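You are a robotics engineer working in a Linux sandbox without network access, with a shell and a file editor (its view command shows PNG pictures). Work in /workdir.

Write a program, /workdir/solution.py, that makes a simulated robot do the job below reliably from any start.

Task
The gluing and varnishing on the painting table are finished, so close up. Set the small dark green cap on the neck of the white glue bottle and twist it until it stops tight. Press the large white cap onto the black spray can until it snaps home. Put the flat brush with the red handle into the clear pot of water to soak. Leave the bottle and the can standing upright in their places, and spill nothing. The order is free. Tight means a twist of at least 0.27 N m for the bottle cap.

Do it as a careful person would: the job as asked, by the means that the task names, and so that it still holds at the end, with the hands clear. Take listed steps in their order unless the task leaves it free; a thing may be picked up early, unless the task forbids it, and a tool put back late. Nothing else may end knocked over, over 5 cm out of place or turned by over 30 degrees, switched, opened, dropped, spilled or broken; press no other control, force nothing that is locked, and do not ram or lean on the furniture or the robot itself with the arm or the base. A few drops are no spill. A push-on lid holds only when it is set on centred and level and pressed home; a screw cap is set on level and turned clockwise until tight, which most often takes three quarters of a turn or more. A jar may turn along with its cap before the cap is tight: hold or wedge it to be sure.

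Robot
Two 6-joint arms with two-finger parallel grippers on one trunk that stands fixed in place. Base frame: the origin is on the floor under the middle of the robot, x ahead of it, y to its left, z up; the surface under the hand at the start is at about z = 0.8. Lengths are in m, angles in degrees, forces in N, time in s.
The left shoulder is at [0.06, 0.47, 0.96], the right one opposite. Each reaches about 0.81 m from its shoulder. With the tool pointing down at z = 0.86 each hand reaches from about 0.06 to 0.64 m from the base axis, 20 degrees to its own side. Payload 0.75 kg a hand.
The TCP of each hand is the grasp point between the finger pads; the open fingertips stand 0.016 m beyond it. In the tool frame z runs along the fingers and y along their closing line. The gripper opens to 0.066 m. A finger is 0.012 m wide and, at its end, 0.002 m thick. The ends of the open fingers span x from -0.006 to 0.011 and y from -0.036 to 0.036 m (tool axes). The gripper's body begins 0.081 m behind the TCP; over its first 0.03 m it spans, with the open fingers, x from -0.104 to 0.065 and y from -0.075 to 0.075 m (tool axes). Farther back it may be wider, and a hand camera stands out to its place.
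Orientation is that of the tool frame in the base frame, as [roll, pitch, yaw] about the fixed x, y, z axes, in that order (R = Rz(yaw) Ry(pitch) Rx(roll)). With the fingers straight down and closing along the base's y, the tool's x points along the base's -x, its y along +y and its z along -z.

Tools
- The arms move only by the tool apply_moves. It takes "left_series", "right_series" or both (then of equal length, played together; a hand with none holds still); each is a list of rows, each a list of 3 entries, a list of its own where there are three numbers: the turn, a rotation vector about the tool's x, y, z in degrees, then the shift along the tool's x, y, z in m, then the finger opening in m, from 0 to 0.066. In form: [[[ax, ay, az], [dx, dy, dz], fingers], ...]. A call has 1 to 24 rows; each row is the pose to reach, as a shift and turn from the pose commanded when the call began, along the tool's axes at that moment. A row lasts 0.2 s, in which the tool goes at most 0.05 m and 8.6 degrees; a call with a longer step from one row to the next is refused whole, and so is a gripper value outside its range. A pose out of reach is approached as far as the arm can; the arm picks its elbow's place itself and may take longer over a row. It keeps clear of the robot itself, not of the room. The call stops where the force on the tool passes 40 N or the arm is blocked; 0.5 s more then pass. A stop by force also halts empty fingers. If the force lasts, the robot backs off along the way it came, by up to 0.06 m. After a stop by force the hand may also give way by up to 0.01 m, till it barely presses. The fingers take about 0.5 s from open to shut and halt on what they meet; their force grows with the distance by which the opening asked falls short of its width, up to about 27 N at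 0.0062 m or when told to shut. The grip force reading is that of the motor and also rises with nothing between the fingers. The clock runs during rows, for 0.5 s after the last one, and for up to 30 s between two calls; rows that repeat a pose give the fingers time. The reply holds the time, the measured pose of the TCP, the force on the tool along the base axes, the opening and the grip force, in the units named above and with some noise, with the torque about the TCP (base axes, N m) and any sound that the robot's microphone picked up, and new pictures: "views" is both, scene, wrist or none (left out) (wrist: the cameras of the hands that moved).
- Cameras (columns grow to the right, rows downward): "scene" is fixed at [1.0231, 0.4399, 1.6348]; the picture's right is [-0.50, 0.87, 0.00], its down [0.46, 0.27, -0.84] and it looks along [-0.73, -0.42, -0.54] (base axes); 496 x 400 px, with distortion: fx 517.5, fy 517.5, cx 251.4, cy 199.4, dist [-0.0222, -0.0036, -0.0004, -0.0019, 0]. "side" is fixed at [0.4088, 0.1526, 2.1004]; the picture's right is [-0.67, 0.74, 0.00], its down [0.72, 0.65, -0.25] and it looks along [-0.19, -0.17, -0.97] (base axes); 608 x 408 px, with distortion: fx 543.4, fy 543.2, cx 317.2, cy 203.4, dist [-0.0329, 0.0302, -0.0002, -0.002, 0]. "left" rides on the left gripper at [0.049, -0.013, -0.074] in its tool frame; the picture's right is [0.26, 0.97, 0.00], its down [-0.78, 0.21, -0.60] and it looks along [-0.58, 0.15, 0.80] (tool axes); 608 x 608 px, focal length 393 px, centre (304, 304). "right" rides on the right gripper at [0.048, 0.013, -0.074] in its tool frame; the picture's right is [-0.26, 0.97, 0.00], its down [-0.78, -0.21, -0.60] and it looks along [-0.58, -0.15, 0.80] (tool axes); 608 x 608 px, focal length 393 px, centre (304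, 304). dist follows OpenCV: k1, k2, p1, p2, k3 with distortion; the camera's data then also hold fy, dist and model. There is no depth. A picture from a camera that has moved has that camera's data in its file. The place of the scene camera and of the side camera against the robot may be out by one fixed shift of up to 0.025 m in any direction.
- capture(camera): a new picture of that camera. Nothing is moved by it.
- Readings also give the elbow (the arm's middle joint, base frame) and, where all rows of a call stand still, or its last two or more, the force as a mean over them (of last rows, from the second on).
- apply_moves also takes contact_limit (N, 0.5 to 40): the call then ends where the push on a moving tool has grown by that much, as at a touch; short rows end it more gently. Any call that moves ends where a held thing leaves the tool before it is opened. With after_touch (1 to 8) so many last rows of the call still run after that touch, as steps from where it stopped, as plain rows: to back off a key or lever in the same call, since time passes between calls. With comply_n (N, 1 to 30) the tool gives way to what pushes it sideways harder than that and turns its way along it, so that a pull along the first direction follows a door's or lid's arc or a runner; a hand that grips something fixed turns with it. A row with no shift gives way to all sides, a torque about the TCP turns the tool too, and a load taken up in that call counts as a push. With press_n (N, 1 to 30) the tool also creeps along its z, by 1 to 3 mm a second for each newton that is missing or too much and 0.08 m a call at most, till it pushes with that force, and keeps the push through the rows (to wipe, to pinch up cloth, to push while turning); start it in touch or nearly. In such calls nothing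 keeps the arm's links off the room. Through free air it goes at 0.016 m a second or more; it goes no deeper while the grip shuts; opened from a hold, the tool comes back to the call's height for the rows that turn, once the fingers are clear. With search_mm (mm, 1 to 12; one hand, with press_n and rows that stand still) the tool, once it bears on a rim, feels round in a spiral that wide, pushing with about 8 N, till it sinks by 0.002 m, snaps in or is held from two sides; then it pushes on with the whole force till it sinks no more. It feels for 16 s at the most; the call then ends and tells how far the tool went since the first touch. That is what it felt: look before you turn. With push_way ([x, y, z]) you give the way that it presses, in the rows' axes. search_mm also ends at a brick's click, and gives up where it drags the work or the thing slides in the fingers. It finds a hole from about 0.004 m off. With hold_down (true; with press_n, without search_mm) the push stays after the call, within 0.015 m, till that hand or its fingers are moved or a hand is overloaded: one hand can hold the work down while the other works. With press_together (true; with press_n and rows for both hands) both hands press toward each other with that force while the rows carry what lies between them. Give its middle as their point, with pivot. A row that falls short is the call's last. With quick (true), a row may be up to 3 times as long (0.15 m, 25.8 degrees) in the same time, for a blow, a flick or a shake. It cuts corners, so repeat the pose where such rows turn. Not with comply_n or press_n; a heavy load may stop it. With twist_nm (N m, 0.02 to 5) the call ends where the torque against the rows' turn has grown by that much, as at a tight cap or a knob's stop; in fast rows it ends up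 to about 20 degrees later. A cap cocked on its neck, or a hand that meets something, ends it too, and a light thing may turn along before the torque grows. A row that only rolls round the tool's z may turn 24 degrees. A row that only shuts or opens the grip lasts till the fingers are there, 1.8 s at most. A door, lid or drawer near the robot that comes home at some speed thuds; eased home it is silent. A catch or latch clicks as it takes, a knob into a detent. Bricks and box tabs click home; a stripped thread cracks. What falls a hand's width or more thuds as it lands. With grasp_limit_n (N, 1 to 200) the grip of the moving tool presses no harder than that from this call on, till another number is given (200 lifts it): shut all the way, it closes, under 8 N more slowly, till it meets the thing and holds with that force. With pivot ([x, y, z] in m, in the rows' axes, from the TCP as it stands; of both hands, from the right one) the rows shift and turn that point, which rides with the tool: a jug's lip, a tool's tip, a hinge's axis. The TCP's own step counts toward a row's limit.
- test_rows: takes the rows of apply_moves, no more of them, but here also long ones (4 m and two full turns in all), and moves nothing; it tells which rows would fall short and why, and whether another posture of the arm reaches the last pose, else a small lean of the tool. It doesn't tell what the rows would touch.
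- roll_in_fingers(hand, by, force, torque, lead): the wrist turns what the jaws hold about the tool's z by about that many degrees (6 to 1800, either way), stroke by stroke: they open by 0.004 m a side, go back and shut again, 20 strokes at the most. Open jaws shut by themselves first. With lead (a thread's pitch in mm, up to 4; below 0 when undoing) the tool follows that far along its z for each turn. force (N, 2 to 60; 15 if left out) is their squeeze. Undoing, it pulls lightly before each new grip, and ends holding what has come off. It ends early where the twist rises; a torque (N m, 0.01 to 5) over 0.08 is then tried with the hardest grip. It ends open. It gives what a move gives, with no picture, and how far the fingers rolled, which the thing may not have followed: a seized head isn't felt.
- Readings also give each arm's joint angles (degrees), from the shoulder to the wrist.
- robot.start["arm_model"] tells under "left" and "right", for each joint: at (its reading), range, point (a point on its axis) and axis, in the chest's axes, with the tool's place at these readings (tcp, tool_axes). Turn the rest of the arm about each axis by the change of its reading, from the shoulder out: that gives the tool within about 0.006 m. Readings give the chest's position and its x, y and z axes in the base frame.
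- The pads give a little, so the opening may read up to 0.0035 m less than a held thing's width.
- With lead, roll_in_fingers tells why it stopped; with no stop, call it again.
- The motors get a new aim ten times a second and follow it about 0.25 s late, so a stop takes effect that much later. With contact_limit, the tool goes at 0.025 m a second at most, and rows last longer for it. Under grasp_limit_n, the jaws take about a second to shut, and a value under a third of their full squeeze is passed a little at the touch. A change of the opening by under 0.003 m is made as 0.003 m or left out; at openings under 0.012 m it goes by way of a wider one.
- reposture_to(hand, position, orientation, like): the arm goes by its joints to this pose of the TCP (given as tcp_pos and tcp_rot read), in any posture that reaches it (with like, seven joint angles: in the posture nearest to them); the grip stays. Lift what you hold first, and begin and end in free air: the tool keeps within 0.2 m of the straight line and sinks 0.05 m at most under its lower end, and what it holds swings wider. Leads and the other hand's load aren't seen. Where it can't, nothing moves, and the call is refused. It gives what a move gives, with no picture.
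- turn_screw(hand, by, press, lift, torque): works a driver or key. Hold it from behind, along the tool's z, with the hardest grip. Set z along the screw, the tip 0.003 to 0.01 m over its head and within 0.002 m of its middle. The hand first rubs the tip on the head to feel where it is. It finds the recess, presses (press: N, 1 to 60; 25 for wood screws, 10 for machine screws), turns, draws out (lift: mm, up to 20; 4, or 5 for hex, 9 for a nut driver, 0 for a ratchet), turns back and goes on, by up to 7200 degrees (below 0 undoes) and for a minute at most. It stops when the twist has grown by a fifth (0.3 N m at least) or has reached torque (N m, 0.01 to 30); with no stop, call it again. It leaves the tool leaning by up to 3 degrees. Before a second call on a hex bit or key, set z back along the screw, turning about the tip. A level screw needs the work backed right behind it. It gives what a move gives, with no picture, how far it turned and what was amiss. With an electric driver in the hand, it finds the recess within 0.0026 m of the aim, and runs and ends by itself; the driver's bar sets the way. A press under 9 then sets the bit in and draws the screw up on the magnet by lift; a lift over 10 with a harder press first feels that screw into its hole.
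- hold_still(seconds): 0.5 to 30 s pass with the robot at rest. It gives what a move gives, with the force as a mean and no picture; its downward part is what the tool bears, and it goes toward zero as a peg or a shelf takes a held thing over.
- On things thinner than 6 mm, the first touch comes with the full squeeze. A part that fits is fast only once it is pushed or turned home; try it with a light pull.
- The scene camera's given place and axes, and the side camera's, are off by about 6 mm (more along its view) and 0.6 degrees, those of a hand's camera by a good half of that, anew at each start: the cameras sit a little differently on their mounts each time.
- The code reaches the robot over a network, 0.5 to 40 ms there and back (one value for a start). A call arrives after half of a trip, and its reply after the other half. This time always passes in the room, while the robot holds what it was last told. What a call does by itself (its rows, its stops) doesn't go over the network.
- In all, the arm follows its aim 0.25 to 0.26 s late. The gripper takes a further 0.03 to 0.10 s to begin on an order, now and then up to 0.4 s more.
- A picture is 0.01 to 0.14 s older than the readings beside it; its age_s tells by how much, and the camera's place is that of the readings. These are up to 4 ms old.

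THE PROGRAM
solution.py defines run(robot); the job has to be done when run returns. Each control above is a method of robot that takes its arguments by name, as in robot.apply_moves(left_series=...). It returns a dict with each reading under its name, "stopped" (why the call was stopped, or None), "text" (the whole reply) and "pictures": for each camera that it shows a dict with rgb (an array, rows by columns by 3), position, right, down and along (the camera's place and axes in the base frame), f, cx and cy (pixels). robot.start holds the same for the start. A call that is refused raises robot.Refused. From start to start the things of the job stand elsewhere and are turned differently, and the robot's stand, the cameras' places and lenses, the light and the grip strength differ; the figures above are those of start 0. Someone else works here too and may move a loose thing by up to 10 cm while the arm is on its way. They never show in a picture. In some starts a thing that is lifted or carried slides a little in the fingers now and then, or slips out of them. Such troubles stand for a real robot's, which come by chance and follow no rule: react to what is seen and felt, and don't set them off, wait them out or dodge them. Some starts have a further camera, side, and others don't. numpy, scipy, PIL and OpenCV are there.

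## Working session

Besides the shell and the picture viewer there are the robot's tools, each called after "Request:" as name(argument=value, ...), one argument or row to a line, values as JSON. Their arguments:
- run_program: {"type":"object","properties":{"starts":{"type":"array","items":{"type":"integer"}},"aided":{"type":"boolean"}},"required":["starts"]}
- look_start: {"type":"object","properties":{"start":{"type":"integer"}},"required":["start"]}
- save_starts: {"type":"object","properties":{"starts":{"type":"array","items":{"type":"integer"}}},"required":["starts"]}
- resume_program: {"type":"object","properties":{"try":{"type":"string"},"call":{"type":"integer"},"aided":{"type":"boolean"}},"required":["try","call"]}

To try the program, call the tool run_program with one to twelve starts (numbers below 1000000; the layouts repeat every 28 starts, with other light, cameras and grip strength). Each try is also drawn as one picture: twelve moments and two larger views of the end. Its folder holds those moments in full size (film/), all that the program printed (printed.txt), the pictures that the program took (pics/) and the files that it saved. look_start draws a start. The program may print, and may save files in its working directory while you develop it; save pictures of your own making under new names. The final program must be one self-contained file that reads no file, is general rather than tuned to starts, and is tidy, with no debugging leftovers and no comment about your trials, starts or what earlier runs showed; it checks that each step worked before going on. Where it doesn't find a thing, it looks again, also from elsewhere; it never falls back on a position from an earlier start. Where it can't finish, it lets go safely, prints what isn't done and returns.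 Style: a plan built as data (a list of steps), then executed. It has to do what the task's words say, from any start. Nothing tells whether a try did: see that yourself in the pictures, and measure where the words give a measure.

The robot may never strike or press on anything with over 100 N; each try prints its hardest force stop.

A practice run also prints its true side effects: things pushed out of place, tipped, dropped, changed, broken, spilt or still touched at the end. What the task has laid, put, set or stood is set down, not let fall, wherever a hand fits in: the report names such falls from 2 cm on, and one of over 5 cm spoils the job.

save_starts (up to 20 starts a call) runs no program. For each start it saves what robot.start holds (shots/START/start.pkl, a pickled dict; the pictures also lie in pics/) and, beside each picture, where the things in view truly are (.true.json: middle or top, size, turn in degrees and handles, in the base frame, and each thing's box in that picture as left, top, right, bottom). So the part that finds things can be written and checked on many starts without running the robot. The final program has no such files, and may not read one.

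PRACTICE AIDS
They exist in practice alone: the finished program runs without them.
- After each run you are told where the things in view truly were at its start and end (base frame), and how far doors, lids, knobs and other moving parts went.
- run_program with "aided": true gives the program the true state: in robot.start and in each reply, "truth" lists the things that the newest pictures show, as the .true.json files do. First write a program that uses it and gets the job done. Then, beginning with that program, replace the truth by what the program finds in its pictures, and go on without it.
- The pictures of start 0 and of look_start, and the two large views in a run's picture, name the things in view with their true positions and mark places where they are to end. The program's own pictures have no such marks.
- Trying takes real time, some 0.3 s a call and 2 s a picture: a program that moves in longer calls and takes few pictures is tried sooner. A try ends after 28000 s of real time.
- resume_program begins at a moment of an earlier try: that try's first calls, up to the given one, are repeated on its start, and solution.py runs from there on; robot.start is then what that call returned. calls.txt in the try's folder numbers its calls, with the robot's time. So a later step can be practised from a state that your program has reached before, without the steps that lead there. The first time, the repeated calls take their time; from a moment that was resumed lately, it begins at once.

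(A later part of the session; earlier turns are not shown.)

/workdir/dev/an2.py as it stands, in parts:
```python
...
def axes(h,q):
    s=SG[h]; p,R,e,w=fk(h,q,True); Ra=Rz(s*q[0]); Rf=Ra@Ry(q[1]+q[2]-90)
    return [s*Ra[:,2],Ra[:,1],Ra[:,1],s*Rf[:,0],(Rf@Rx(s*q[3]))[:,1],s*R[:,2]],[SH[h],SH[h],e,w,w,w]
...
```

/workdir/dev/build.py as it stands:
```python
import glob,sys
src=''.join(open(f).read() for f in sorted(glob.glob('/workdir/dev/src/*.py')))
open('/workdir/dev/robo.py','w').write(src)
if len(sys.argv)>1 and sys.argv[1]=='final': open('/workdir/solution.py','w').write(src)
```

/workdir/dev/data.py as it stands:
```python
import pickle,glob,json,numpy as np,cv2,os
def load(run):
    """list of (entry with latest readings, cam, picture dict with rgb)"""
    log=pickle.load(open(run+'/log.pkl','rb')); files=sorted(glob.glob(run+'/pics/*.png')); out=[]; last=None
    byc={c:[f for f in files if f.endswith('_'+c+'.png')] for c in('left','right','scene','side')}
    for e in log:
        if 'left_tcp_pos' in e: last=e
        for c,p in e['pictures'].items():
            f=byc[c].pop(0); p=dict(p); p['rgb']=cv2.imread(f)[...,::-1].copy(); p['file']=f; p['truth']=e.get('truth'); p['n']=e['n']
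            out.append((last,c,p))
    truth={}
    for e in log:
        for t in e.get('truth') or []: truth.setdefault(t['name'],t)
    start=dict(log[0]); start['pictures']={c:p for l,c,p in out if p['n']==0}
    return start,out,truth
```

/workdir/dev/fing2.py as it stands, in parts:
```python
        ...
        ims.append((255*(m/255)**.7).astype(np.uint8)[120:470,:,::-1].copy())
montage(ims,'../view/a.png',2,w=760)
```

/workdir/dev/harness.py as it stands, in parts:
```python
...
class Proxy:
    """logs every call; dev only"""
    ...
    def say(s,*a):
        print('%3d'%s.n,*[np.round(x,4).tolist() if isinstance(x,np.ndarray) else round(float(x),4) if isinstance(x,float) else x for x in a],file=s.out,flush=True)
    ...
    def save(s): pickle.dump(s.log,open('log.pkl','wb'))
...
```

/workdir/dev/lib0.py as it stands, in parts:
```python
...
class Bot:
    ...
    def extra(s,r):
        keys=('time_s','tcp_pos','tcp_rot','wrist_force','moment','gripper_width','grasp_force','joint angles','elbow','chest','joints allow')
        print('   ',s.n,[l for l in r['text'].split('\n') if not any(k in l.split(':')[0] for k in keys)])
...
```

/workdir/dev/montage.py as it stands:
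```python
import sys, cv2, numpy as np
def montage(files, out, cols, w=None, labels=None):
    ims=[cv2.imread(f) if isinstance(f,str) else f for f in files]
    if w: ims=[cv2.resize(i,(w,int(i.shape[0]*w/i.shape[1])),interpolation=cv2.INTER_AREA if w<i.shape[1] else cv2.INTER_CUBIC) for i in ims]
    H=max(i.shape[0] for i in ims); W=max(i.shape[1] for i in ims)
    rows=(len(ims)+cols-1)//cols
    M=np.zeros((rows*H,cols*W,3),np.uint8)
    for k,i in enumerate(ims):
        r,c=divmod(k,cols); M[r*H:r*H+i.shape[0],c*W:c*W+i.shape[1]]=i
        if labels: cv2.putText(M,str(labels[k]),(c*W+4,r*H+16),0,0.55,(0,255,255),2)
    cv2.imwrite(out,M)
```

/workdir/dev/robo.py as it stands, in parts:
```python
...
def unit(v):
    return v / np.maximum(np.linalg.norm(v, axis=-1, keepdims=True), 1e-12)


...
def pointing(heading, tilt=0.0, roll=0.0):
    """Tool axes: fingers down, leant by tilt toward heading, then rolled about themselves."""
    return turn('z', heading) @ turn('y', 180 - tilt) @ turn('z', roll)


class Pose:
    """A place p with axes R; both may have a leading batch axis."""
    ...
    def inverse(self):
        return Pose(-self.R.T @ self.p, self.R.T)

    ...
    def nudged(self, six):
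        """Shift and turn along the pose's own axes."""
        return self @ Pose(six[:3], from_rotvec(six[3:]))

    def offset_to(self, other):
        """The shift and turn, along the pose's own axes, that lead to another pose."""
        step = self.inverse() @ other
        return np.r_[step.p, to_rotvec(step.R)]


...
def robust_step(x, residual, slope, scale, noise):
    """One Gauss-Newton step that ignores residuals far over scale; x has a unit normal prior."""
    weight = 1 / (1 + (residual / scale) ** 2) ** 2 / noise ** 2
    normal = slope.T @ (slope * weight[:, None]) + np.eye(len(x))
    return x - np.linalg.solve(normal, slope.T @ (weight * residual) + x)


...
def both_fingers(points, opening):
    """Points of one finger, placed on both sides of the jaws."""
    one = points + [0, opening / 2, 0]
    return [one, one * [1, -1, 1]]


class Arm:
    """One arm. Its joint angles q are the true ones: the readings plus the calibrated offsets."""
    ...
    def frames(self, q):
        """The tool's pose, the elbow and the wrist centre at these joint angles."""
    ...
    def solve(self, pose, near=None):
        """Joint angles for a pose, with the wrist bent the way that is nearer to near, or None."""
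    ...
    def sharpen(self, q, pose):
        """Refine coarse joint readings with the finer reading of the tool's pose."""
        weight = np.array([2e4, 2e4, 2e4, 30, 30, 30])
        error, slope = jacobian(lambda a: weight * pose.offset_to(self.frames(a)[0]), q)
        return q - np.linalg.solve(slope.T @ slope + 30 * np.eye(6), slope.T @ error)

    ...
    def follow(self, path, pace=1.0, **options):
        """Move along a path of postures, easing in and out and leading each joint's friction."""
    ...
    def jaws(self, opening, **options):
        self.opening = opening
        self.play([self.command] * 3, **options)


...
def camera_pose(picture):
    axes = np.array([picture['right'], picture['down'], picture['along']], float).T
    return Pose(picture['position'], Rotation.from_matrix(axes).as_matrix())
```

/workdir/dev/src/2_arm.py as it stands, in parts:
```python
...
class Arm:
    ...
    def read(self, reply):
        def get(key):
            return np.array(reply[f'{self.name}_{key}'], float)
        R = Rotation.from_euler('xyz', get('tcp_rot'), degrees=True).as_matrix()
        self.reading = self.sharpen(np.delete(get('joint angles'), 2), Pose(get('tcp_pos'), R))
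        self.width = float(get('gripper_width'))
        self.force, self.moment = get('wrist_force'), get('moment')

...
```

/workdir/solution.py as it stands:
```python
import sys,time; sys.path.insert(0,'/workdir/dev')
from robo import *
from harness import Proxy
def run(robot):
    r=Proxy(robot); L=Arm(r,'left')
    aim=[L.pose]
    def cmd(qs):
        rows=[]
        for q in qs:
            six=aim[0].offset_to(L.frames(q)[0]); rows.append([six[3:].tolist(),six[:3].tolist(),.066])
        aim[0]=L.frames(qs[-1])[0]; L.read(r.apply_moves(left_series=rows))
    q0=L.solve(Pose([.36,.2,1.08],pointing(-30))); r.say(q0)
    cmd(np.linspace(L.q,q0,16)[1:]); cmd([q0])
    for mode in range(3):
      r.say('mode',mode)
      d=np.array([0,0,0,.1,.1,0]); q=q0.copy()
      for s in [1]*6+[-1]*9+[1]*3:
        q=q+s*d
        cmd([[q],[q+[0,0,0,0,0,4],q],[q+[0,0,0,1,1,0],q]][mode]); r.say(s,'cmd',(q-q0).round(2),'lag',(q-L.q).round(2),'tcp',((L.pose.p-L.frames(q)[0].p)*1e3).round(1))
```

View /workdir/view/a.png

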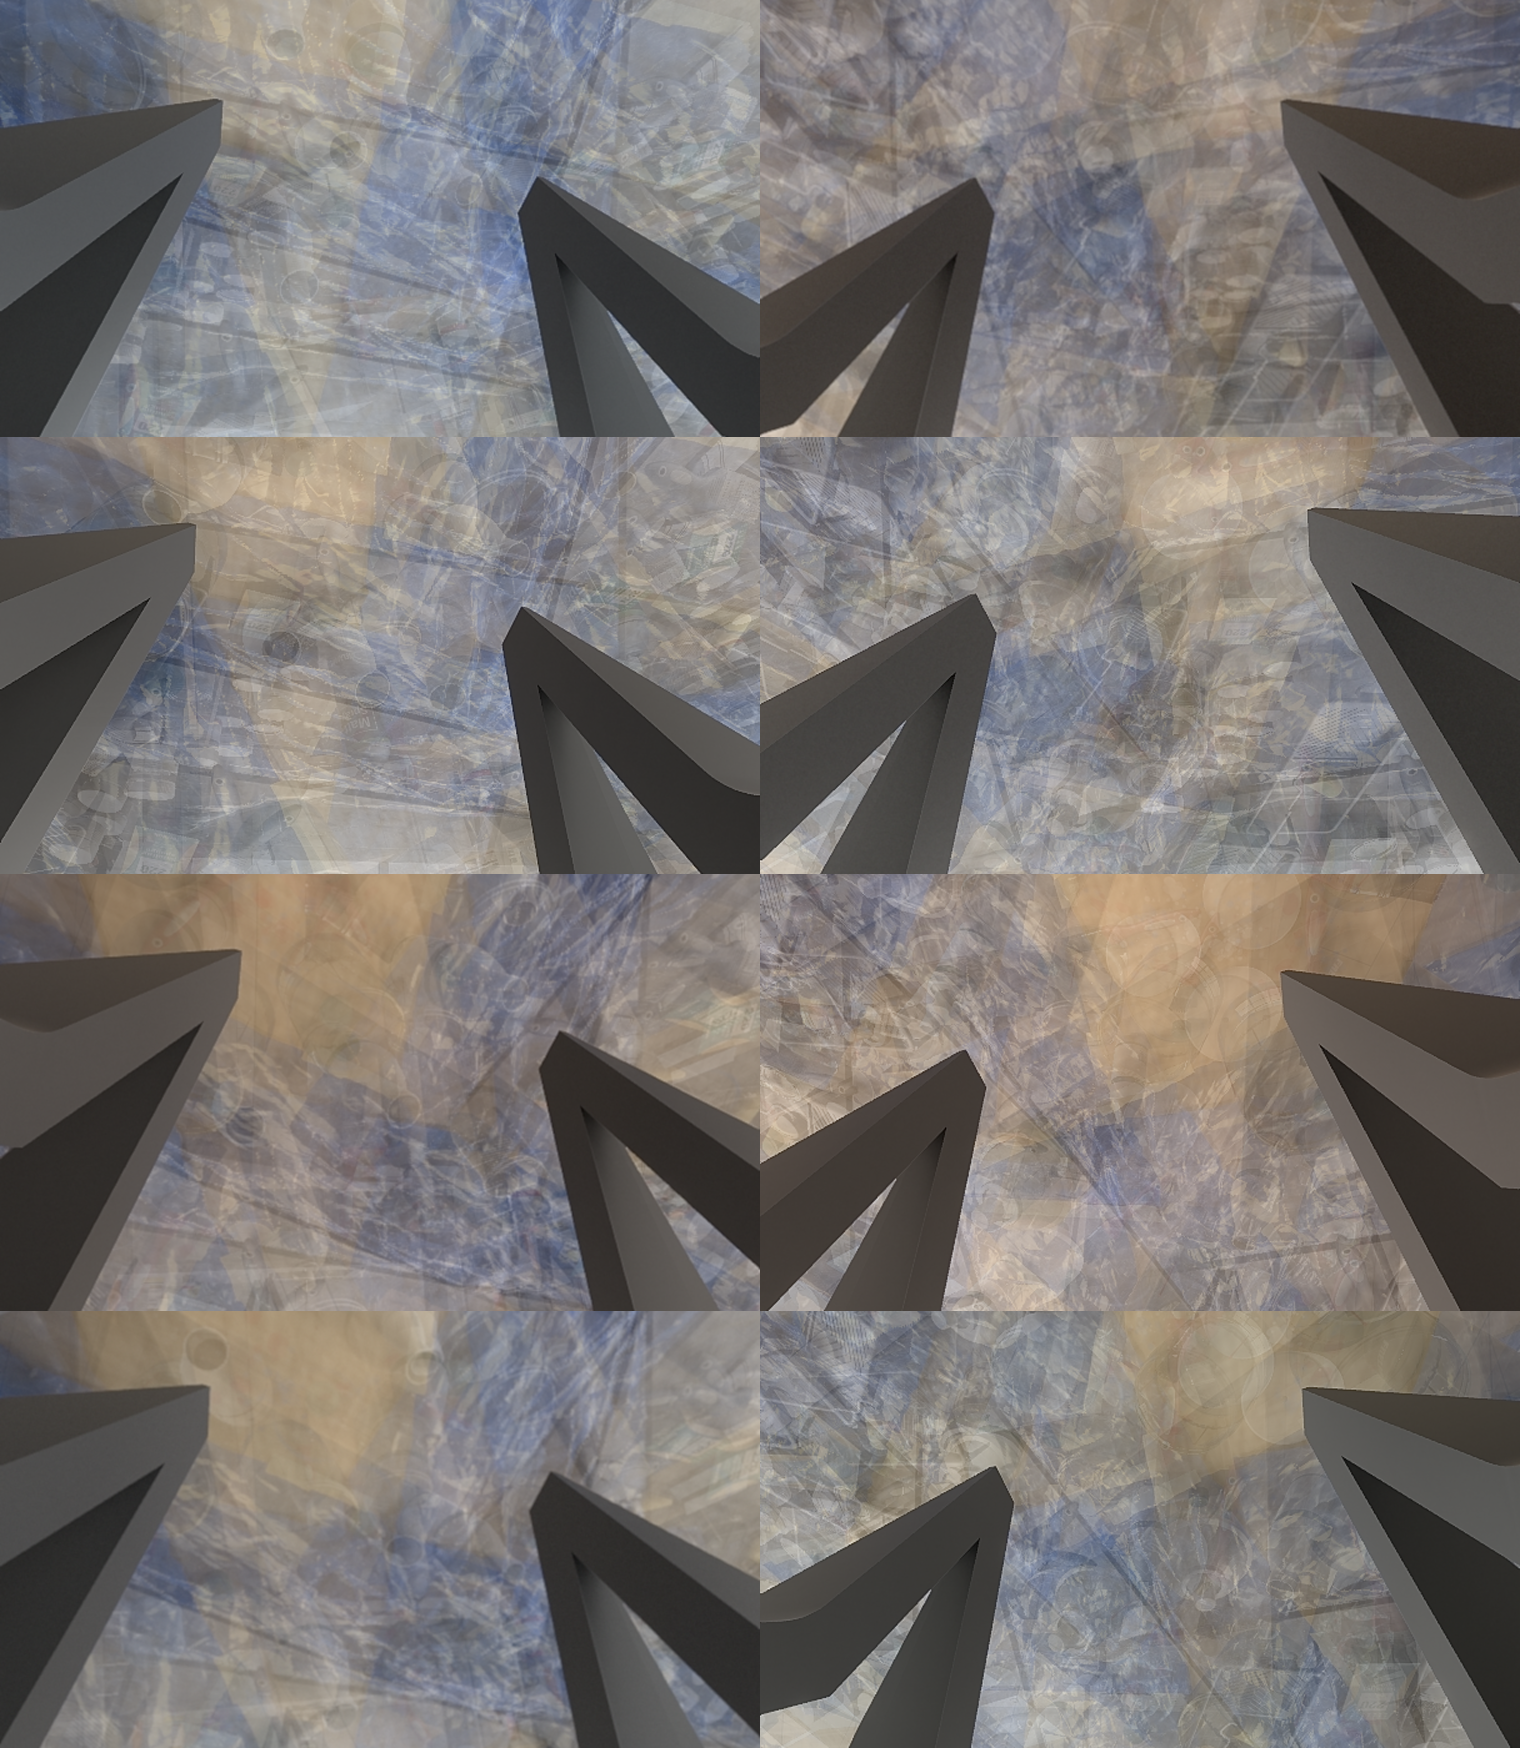

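```bash
cd /workdir/dev; cat > src/3_vision.py <<'E'
# ---------------------------------------------------------------- pictures

class View:
    """A picture from a hand camera, placed by the arm's calibration."""

    def __init__(self, arm, picture):
        self.arm, self.opening = arm, arm.width
        self.rgb = picture['rgb']
        self.image = cv2.GaussianBlur(self.rgb.astype(np.float32), (0, 0), 0.8)
        self.focal, self.centre = picture['f'], np.array([picture['cx'], picture['cy']]) - 0.5
        tool = camera_pose(picture) @ arm.camera_as_read.inverse()
        self.reading = arm.sharpen(arm.reading, tool)
        self.free = np.ones(self.rgb.shape[:2], np.uint8)  # pixels that the hand does not cover

    @property
    def tool(self):
        return self.arm.frames(self.reading + self.arm.offsets)[0]

    @property
    def pose(self):
        return self.tool @ self.arm.camera

    def project(self, points, frame=Pose()):
        """Pixels of points that are given in a frame."""
        local = (self.pose.inverse() @ frame)(points)
        return local[..., :2] / np.maximum(local[..., 2:], 0.01) * self.focal + self.centre

    def rays(self, pixels):
        """Unit directions through pixels, in the camera's axes."""
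        return unit(np.c_[(pixels - self.centre) / self.focal, np.ones(len(pixels))])

    def cover(self, points, frame):
        """Rule out the part of the picture that a convex body hides."""
        hull = cv2.convexHull(self.project(points, frame).clip(-5000, 5000).astype(np.int32))
        cv2.fillConvexPoly(self.free, hull, 0)
        cv2.polylines(self.free, [hull], True, 0, 8)

    def look_up(self, image, pixels):
        """An image's values at pixels; 0 beyond its border."""
        column, row = np.moveaxis(np.rint(pixels).astype(int), -1, 0)
        inside = (column > 2) & (row > 2) & (column < image.shape[1] - 3) & (row < image.shape[0] - 3)
        return image[row * inside, column * inside] * inside

    def edges(self, pixels, normals, reach):
        """Distance along each normal to the best edge within reach, and that edge's contrast."""
        steps = np.arange(-reach - 2, reach + 3)
        lines = pixels[:, None] + normals[:, None] * steps[:, None]
        sideways = normals[:, None, ::-1] * [1, -1]
        profile = sum(cv2.remap(self.image, (lines + k * sideways).astype(np.float32), None,
                                cv2.INTER_LINEAR, borderMode=cv2.BORDER_REPLICATE)
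                      for k in (-1.5, 0, 1.5)) / 3
        slope = np.linalg.norm(profile[:, 2:] - profile[:, :-2], axis=2)
        before, here, after = slope[:, :-2], slope[:, 1:-1], slope[:, 2:]
        peaks = here * (here >= before) * (here >= after) * self.look_up(self.free, lines[:, 2:-2])
        best = np.argmax(np.sqrt(peaks) * np.exp(-0.5 * (steps[2:-2] / reach) ** 2), axis=1)
        a, b, c, contrast = (v[np.arange(len(best)), best] for v in (before, here, after, peaks))
        return best - reach + (c - a) / np.maximum(4 * b - 2 * a - 2 * c, 1e-6), contrast


def fit_outline(outline, place, freedoms, views, reaches):
    """Move a model until its outline lies on the edges in the views.

    outline(eye) gives points and tangents in the model's frame; place(x) gives the model's pose
    for x, in standard deviations. Returns the pose and the share of the outline that has an edge.
    """
    x = np.zeros(freedoms)
    pose, support = place(x), 0.0
    for reach in reaches:
        nearby = [place(x + d) for d in np.eye(freedoms) * 1e-3]
        gaps, slopes, count = [], [], 0
        for view in views:
            points, tangents = outline((pose.inverse() @ view.pose).p)
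            pixels = view.project(points, pose)
            seen = view.look_up(view.free, pixels) > 0
            if seen.sum() < 8:
                continue
            points, pixels = points[seen], pixels[seen]
            along = unit(view.project(points + 1e-4 * tangents[seen], pose) - pixels)
            normals = along[:, ::-1] * [1, -1]
            gap, contrast = view.edges(pixels, normals, reach)
            slope = np.stack([((view.project(points, other) - pixels) * normals).sum(1) / 1e-3
                              for other in nearby], 1)
            gaps.append(gap[contrast > 4])
            slopes.append(slope[contrast > 4])
            count += len(gap)
        if not count:
            return pose, 0.0
        gaps, slopes, start = np.concatenate(gaps), np.vstack(slopes), x
        for scale in (1.0, 0.6, 0.4):
            x = robust_step(x, slopes @ (x - start) - gaps, slopes, scale * reach, 1 + reach / 3)
        pose, support = place(x), np.sum(np.abs(gaps) < 1.2) / count
    return pose, support


def polyline(corners, spacing):
    """Points and tangents along a chain of corners."""
    pieces = []
    for a, b in zip(corners, corners[1:]):
        count = int(np.linalg.norm(b - a) / spacing) + 1
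        share = (np.arange(count)[:, None] + 0.5) / count
        pieces.append(np.c_[a + share * (b - a), np.tile(unit(b - a), (count, 1))])
    pieces = np.vstack(pieces)
    return pieces[:, :3], pieces[:, 3:]


E
python build.py
cat > fing3.py <<'E'
from robo import *
from data import *
from montage import montage
import sys
from scipy.optimize import least_squares
np.set_printoptions(precision=2,suppress=True,linewidth=200)
V=[]
for run in sys.argv[1:]:
    start,P,T=load(run)
    class Rb: pass
    Rb.start=start
    for h in('left','right'):
        a=Arm(Rb,h); ps=[p for l,c,p in P if c==h][:8]
        p=dict(ps[0]); p['rgb']=np.mean([x['rgb'] for x in ps],0); V.append(View(a,p))
# corners (mm) of +y finger, y relative to pad plane at 33
C=np.array([[16,16,-15],[9,2,16],[9,0,16],[-3,0,16],[-12,0,-25.]])
if os.path.exists('finger.pkl'): C=pickle.load(open('finger.pkl','rb'))
def outline(C):
    pts=[polyline(c,.0012) for c in both_fingers(C*1e-3,.066)]
    return np.vstack([p[0] for p in pts]),np.vstack([p[1] for p in pts])
S=np.array([.004,.004,.004,.5,.5,.5])
for it in range(4):
    obs=[];X=[]
    for v in V:
        cam=v.pose; o=outline(C)
        pose,sup=fit_outline(lambda e:o,lambda x:cam@cam.nudged(x*S).inverse()@v.tool,6,[v],[30,20,12,8,5,3])
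        mount=pose.inverse()@cam; x=v.arm.camera_as_read.offset_to(mount); X.append(x/S); v.fit=pose
        if it==3: print(v.arm.name,sup,(mount.p-v.arm.camera_as_read.p)*1e3,x[3:])
        for sgn in(1,-1):
            for k in range(4):
                if k==1: continue
                a,b=[(c*1e-3+[0,.033,0])*[1,sgn,1] for c in C[k:k+2]]; t=np.linspace(.12,.88,24 if k!=2 else 10)[:,None]
                uv=v.project(a+t*(b-a),pose); n=unit(uv[-1]-uv[0])[::-1]*[1,-1]; n=np.tile(n,(len(uv),1))
                g,c=v.edges(uv,n,[14,6,3,3][it]); ok=(c>8)&(v.look_up(v.free,uv)>0)
                obs.append((len(X)-1,sgn,k,v.rays((uv+n*g[:,None])[ok])))
    free=[(0,0),(0,1),(1,0),(1,1),(2,0),(2,1),(2,2),(3,0),(3,1),(3,2),(4,0),(4,1)]
    def mk(z):
        D=C.copy()
        for (i,j),d in zip(free,z): D[i,j]+=d
        D[1,2]=D[2,2]; return D
    def res(z):
        D=mk(z[:len(free)]); x=z[len(free):].reshape(-1,6); out=[z[:len(free)]*.05,x.ravel()]
        cams=[v.arm.camera_as_read.nudged(xx*S).inverse() for v,xx in zip(V,x)]
        for i,sgn,k,r in obs:
            a,b=cams[i]((D[k:k+2]*1e-3+[0,.033,0])*[1,sgn,1]); e=r@unit(np.cross(a,b))*392.6/.5
            out.append(np.sign(e)*np.sqrt(2*np.log1p(e**2/2)))
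        out.append([(D[1,1]-D[2,1]-2)*2,(D[1,0]-D[2,0])*1])
        return np.concatenate(out)
    r=least_squares(res,np.r_[np.zeros(len(free)),np.ravel(X)],max_nfev=12); C=mk(r.x[:len(free)]); print(it,r.cost,len(r.fun),np.median(abs(r.fun))*.5); print(C)
pickle.dump(C,open('finger.pkl','wb'))
ims=[]
for v in V[:6]:
    im=cv2.resize((255*(v.rgb/255)**.7).astype(np.uint8)[...,::-1].copy(),None,fx=2,fy=2)
    for u in v.project(outline(C)[0],v.fit): cv2.circle(im,tuple(int(k) for k in u*2+1),1,(0,0,255),-1)
    ims.append(im[280:880])
montage(ims,'../view/a.png',2,w=900)
E
rm -f finger.pkl; time python fing3.py ../runs/01[235]_*
```

```text
0 356.49440142756544 1464 0.08075173364085511
[[ 15.26  11.66 -15.  ]
 [  9.64   0.48  12.13]
 [  9.62  -1.35  12.13]
 [  0.23  -1.36  11.65]
 [-12.83   2.19 -25.  ]]
1 129.08929828880972 1450 0.08544137233092264
[[ 14.83  12.97 -15.  ]
 [  8.8    0.91  14.1 ]
 [  8.55  -0.13  14.1 ]
 [ -0.77  -0.44  13.35]
 [-14.6    3.36 -25.  ]]
2 109.06603850420801 1445 0.08349033763486728
[[ 14.62  13.65 -15.  ]
 [  8.4    1.2   15.02]
 [  8.13   0.21  15.02]
 [ -1.25  -0.12  14.26]
 [-15.42   3.77 -25.  ]]
left 1.0 [ 3.22  0.17 -2.08] [-0.12  0.05  0.07]
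right 0.9166666666666666 [ 1.4  -0.49  2.65] [ 0.16  0.67 -0.57]
left 1.0 [ 2.06  4.08 -0.79] [-0.11  0.17 -0.31]
right 1.0 [-2.19 -1.6   0.37] [ 0.12 -0.24  0.18]
left 1.0 [-3.03 -3.08 -2.97] [-0.04  0.05 -0.02]
right 0.9097222222222222 [-0.44 -0.41  5.75] [-0.03  0.9  -0.8 ]
left 1.0 [-2.09  0.88  2.93] [-0.35  0.16  0.13]
right 0.9930555555555556 [ 1.8  -2.35 -6.52] [-0.18 -0.17  0.25]
left 1.0 [-2.17 -0.2  -4.73] [ 0.24 -0.24 -0.47]
right 0.8888888888888888 [ 0.13 -2.    5.79] [ 0.08  0.61 -1.12]
left 1.0 [-0.24  2.13  1.16] [ 0.07  0.32 -0.03]
right 0.9930555555555556 [ 1.5  -3.71 -1.05] [ 0.06 -0.14 -0.09]
3 108.87273661870023 1444 0.08381055089128817
[[ 14.52  13.95 -15.  ]
 [  8.21   1.35  15.45]
 [  7.94   0.37  15.45]
 [ -1.49   0.03  14.69]
 [-15.79   3.96 -25.  ]]
real	0m15.181s
user	0m19.555s
sys	0m0.380s
```

View /workdir/view/a.png

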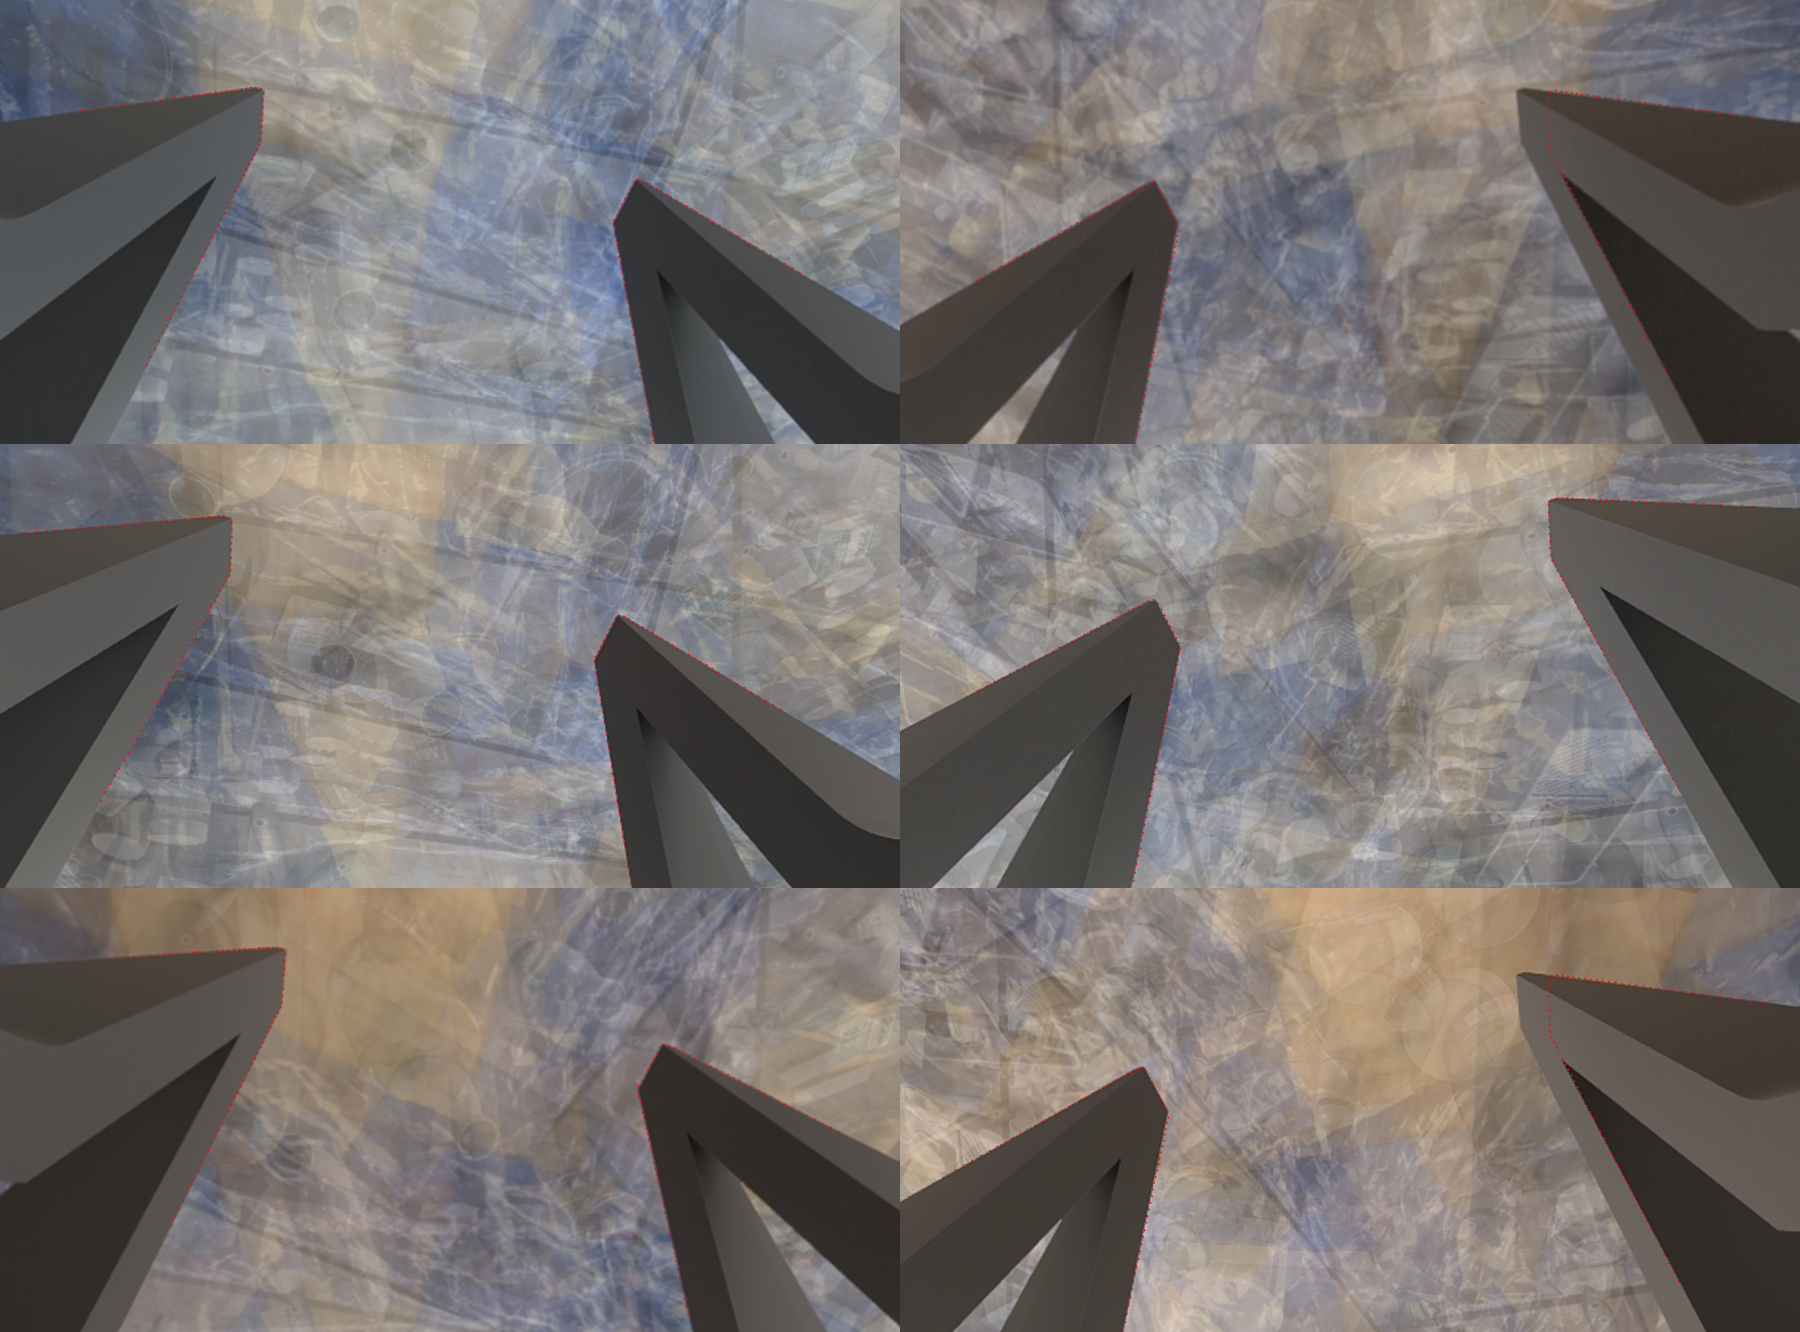

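```bash
cd /workdir/dev; python - <<'E'
s=open('fing3.py').read()
s=s.replace("pose,sup=fit_outline(lambda e:o,lambda x:cam@cam.nudged(x*S).inverse()@v.tool,6,[v],[30,20,12,8,5,3])",
"""guess=lambda g:fit_outline(lambda e:o,lambda x:cam@cam.nudged((x+g)*S).inverse()@v.tool,6,[v],[20,12,8,5,3])
        pose,sup=max((guess(g) for g in np.vstack([np.eye(6)[:3],-np.eye(6)[:3]])),key=lambda f:f[1])""")
s=s.replace("[14,6,3,3][it]","3").replace("max_nfev=12","max_nfev=25").replace("z[:len(free)]*.05","z[:len(free)]*.01")
open('fing3.py','w').write(s)
E
time python fing3.py ../runs/01[235]_*
```

```text
0 42.85056638890839 1476 0.06013282156377053
[[ 15.83   9.88 -15.  ]
 [ 10.42  -0.27  10.53]
 [ 10.39  -2.02  10.53]
 [  1.36  -2.17  10.26]
 [-11.14   1.22 -25.  ]]
1 40.00381022908452 1474 0.058657565589600794
[[ 15.91   9.63 -15.  ]
 [ 10.56  -0.35  10.19]
 [ 10.54  -2.14  10.19]
 [  1.54  -2.28   9.93]
 [-10.86   1.08 -25.  ]]
2 39.75056522220614 1474 0.05928070615305585
[[ 15.92   9.58 -15.  ]
 [ 10.59  -0.37  10.11]
 [ 10.57  -2.17  10.11]
 [  1.58  -2.31   9.85]
 [-10.81   1.06 -25.  ]]
left 1.0 [ 2.56  1.16 -0.39] [-0.11  0.    0.09]
right 1.0 [ 2.61  2.52 -2.27] [ 0.19 -0.    0.41]
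left 1.0 [1.56 4.8  0.78] [-0.12  0.1  -0.29]
right 1.0 [-2.42 -2.5   1.9 ] [ 0.11 -0.18  0.17]
left 1.0 [-3.3  -1.96 -1.22] [-0.06  0.04  0.  ]
right 1.0 [0.79 2.72 0.72] [-0.01  0.18  0.21]
left 1.0 [-2.32  1.89  4.22] [-0.32  0.05  0.14]
right 1.0 [ 1.31 -3.25 -4.5 ] [-0.19 -0.08  0.24]
left 1.0 [-2.5   0.72 -2.89] [ 0.22 -0.27 -0.45]
right 1.0 [1.47 1.37 0.64] [ 0.06 -0.23 -0.12]
left 1.0 [-0.56  3.04  2.61] [ 0.04  0.21 -0.03]
right 0.9921875 [ 1.05 -4.51  0.6 ] [ 0.04 -0.05 -0.1 ]
3 39.82618323626856 1474 0.06027475418437391
[[ 15.93   9.56 -15.  ]
 [ 10.6   -0.38  10.08]
 [ 10.58  -2.18  10.08]
 [  1.59  -2.32   9.82]
 [-10.78   1.04 -25.  ]]
real	0m12.565s
user	0m15.497s
sys	0m0.260s
```

```bash
cd /workdir/dev; cat > ../solution.py <<'E'
import sys,time; sys.path.insert(0,'/workdir/dev')
from robo import *
from harness import Proxy
def run(robot):
    r=Proxy(robot); L,R=Arm(r,'left'),Arm(r,'right')
    for a in (L,R):
        q=a.solve(Pose([.36,.4*a.side,1.0],pointing(-90*a.side,0,0))); a.follow([a.q,a.solve(Pose([.36,.4*a.side,1.12],pointing(-90*a.side,0,0))),q])
        for w in (.066,.05,.03,.014,0):
            a.jaws(w); r.capture(camera=a.name); r.say(a.name,w,a.width)
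    r.save()
E
```

```text
(no output)
```

Request:
run_program(
  starts=[4],
  aided=true,
)

```text
start 4: the program ran to its end; ended at 28 s after 24 calls; force stops 0; side effects: none; picture: runs/017_start4/film.png
truly, at the start (base frame, m): glue bottle middle [0.4, 0.054, 0.878], turned -131.0 degrees; spray can middle [0.468, -0.268, 0.905], turned 172.0 degrees; small brush middle [0.292, -0.032, 0.805], turned -67.0 degrees; brush pot middle [0.452, -0.129, 0.86], turned -79.0 degrees; spray nozzle middle [0.468, -0.268, 1.022], slid to -0.0 (shut 0.0, open 0.003); spray can cap middle [0.36, -0.31, 0.827], turned -90.0 degrees; bottle cap middle [0.34, 0.13, 0.809], turned -90.0 degrees
truly, at the end (base frame, m): glue bottle middle [0.4, 0.054, 0.878], turned -131.0 degrees; spray can middle [0.468, -0.268, 0.905], turned 172.0 degrees; small brush middle [0.292, -0.032, 0.805], turned -67.0 degrees; brush pot middle [0.452, -0.129, 0.86], turned -79.0 degrees; spray nozzle middle [0.468, -0.268, 1.022], slid to -0.0 (shut 0.0, open 0.003); spray can cap middle [0.36, -0.31, 0.827], turned -90.0 degrees; bottle cap middle [0.34, 0.13, 0.809], turned -90.0 degrees
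truly, parts that move: spray nozzle slides from 0 (shut) to 3 (open) mm: -0 at the start, -0 to -0 on the way, -0 at the end
```

```bash
cd /workdir; cat runs/017_start4/dev.txt; cd dev; python -c "
from montage import *; import glob
f=[x for x in sorted(glob.glob('../runs/017_start4/pics/*.png')) if '/000_' not in x]; montage(f,'../view/a.png',5,w=360,labels=[x[-14:-4] for x in f])"
```

```text
  4 left 0.066 0.0661
  6 left 0.05 0.0501
  8 left 0.03 0.03
 10 left 0.014 0.014
 12 left 0 0.0
 16 right 0.066 0.0661
 18 right 0.05 0.0501
 20 right 0.03 0.03
 22 right 0.014 0.014
 24 right 0 0.0
```

View /workdir/view/a.png

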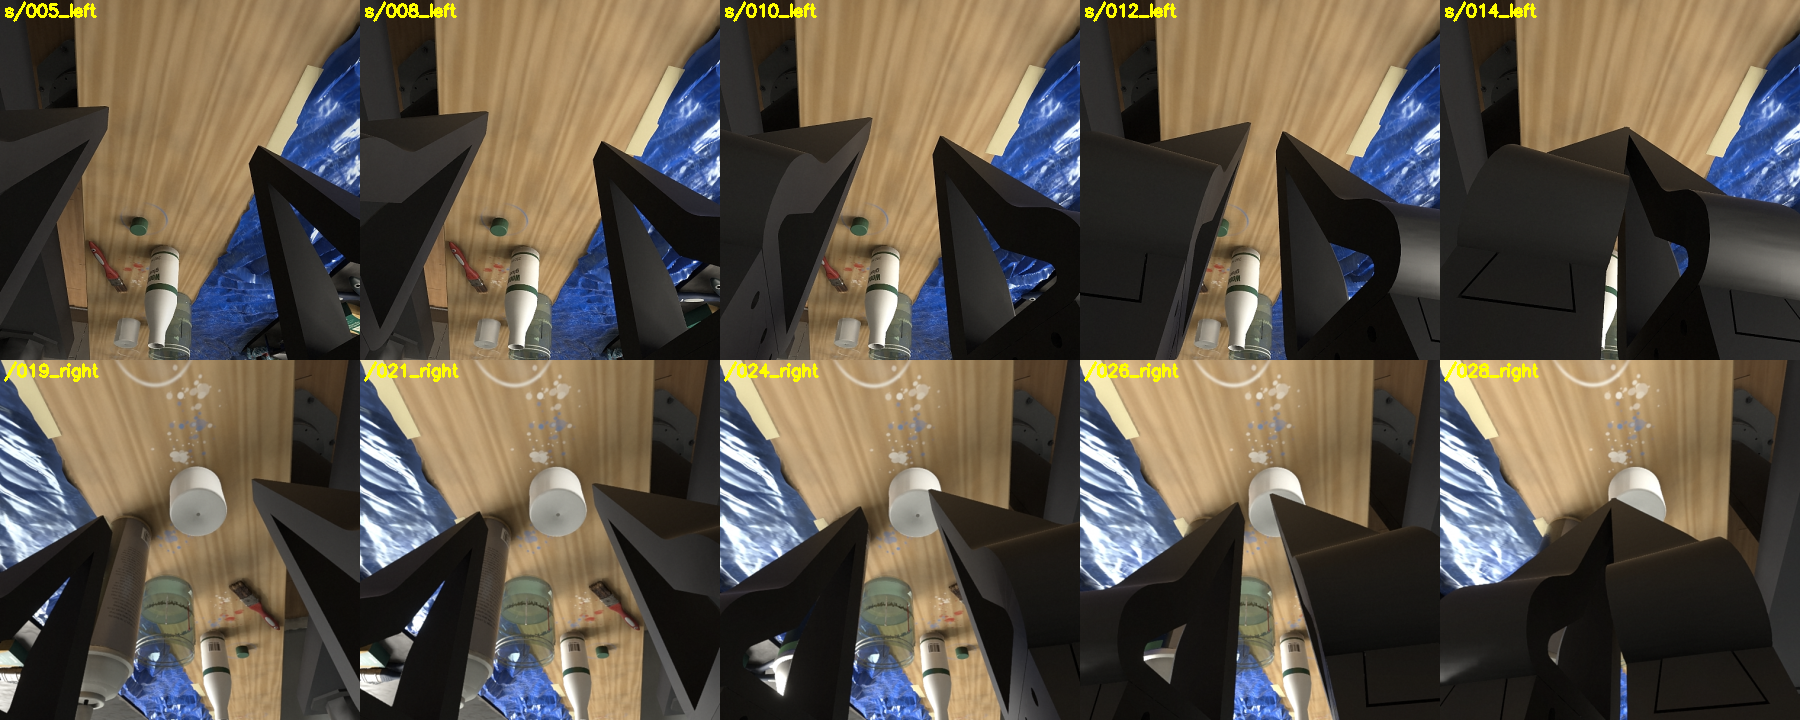

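```bash
cd /workdir/dev; python - <<'E'
s=open('fing3.py').read()
s=s.replace("V.append(View(a,p))","V.append(View(a,p)); V[-1].run=run")
s=s.replace("""        for sgn in(1,-1):
            for k in range(4):
                if k==1: continue
                a,b=[(c*1e-3+[0,.033,0])*[1,sgn,1] for c in C[k:k+2]]""","""        extra=[(v,.066)]
        if v.run.endswith('015_start4'):
            for l,c,p in load('../runs/017_start4')[1]:
                if c==v.arm.name and p['n']>0 and l[c+'_gripper_width']>.02:
                    u=View(v.arm,p); u.reading=v.reading; extra.append((u,l[c+'_gripper_width']-.0001))
        for v,W in extra:
          for sgn in(1,-1):
            for k in range(4):
                if k==1: continue
                a,b=[(c*1e-3+[0,W/2,0])*[1,sgn,1] for c in C[k:k+2]]""")
s=s.replace("g,c=v.edges(uv,n,3)","g,c=v.edges(uv,n,[7,4,3,3][it])").replace("obs.append((len(X)-1,sgn,k,","obs.append((len(X)-1,sgn,k,W,").replace("for i,sgn,k,r in obs","for i,sgn,k,W,r in obs").replace("(D[k:k+2]*1e-3+[0,.033,0])","(D[k:k+2]*1e-3+[0,W/2,0])")
open('fing3.py','w').write(s)
E
time python fing3.py ../runs/01[235]_*
```

```text
0 135.02454563421819 2168 0.0690610957255916
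[[ 14.19  15.35 -15.  ]
 [  7.83   2.04  16.24]
 [  7.83   0.07  16.24]
 [ -1.89  -0.05  16.05]
 [-16.7    4.03 -25.  ]]
1 86.36029033909666 2168 0.06725647156304612
[[ 14.15  15.45 -15.  ]
 [  7.81   2.1   16.25]
 [  7.81   0.07  16.25]
 [ -1.92  -0.04  16.09]
 [-16.74   4.05 -25.  ]]
2 77.03157738736714 2166 0.06709828592957154
[[ 14.15  15.45 -15.  ]
 [  7.81   2.11  16.25]
 [  7.81   0.07  16.25]
 [ -1.92  -0.04  16.09]
 [-16.74   4.05 -25.  ]]
left 1.0 [ 2.87  0.25 -0.3 ] [-0.19 -0.01  0.13]
right 1.0 [ 2.81  3.56 -2.42] [0.19 0.02 0.37]
left 1.0 [1.65 4.22 0.93] [-0.14  0.08 -0.27]
right 1.0 [-2.71 -1.67  1.99] [ 0.14 -0.2   0.13]
left 1.0 [-3.5 -3.1 -1.3] [-0.06  0.04  0.06]
right 1.0 [0.94 3.79 0.77] [-0.04  0.2   0.16]
left 1.0 [-2.54  0.98  4.6 ] [-0.36  0.08  0.19]
right 1.0 [ 1.31 -2.48 -4.88] [-0.16 -0.1   0.21]
left 1.0 [-2.69 -0.1  -3.14] [ 0.28 -0.3  -0.41]
right 0.9935064935064936 [1.62 2.45 0.68] [ 0.04 -0.26 -0.17]
left 1.0 [-0.69  2.25  2.84] [0.06 0.24 0.02]
right 1.0 [ 1.09 -3.74  0.63] [ 0.02 -0.1  -0.14]
3 76.95122191013955 2166 0.06612178000346972
[[ 14.15  15.45 -15.  ]
 [  7.81   2.11  16.25]
 [  7.81   0.07  16.25]
 [ -1.92  -0.04  16.09]
 [-16.75   4.05 -25.  ]]
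real	0m18.039s
user	0m21.266s
sys	0m0.320s
```

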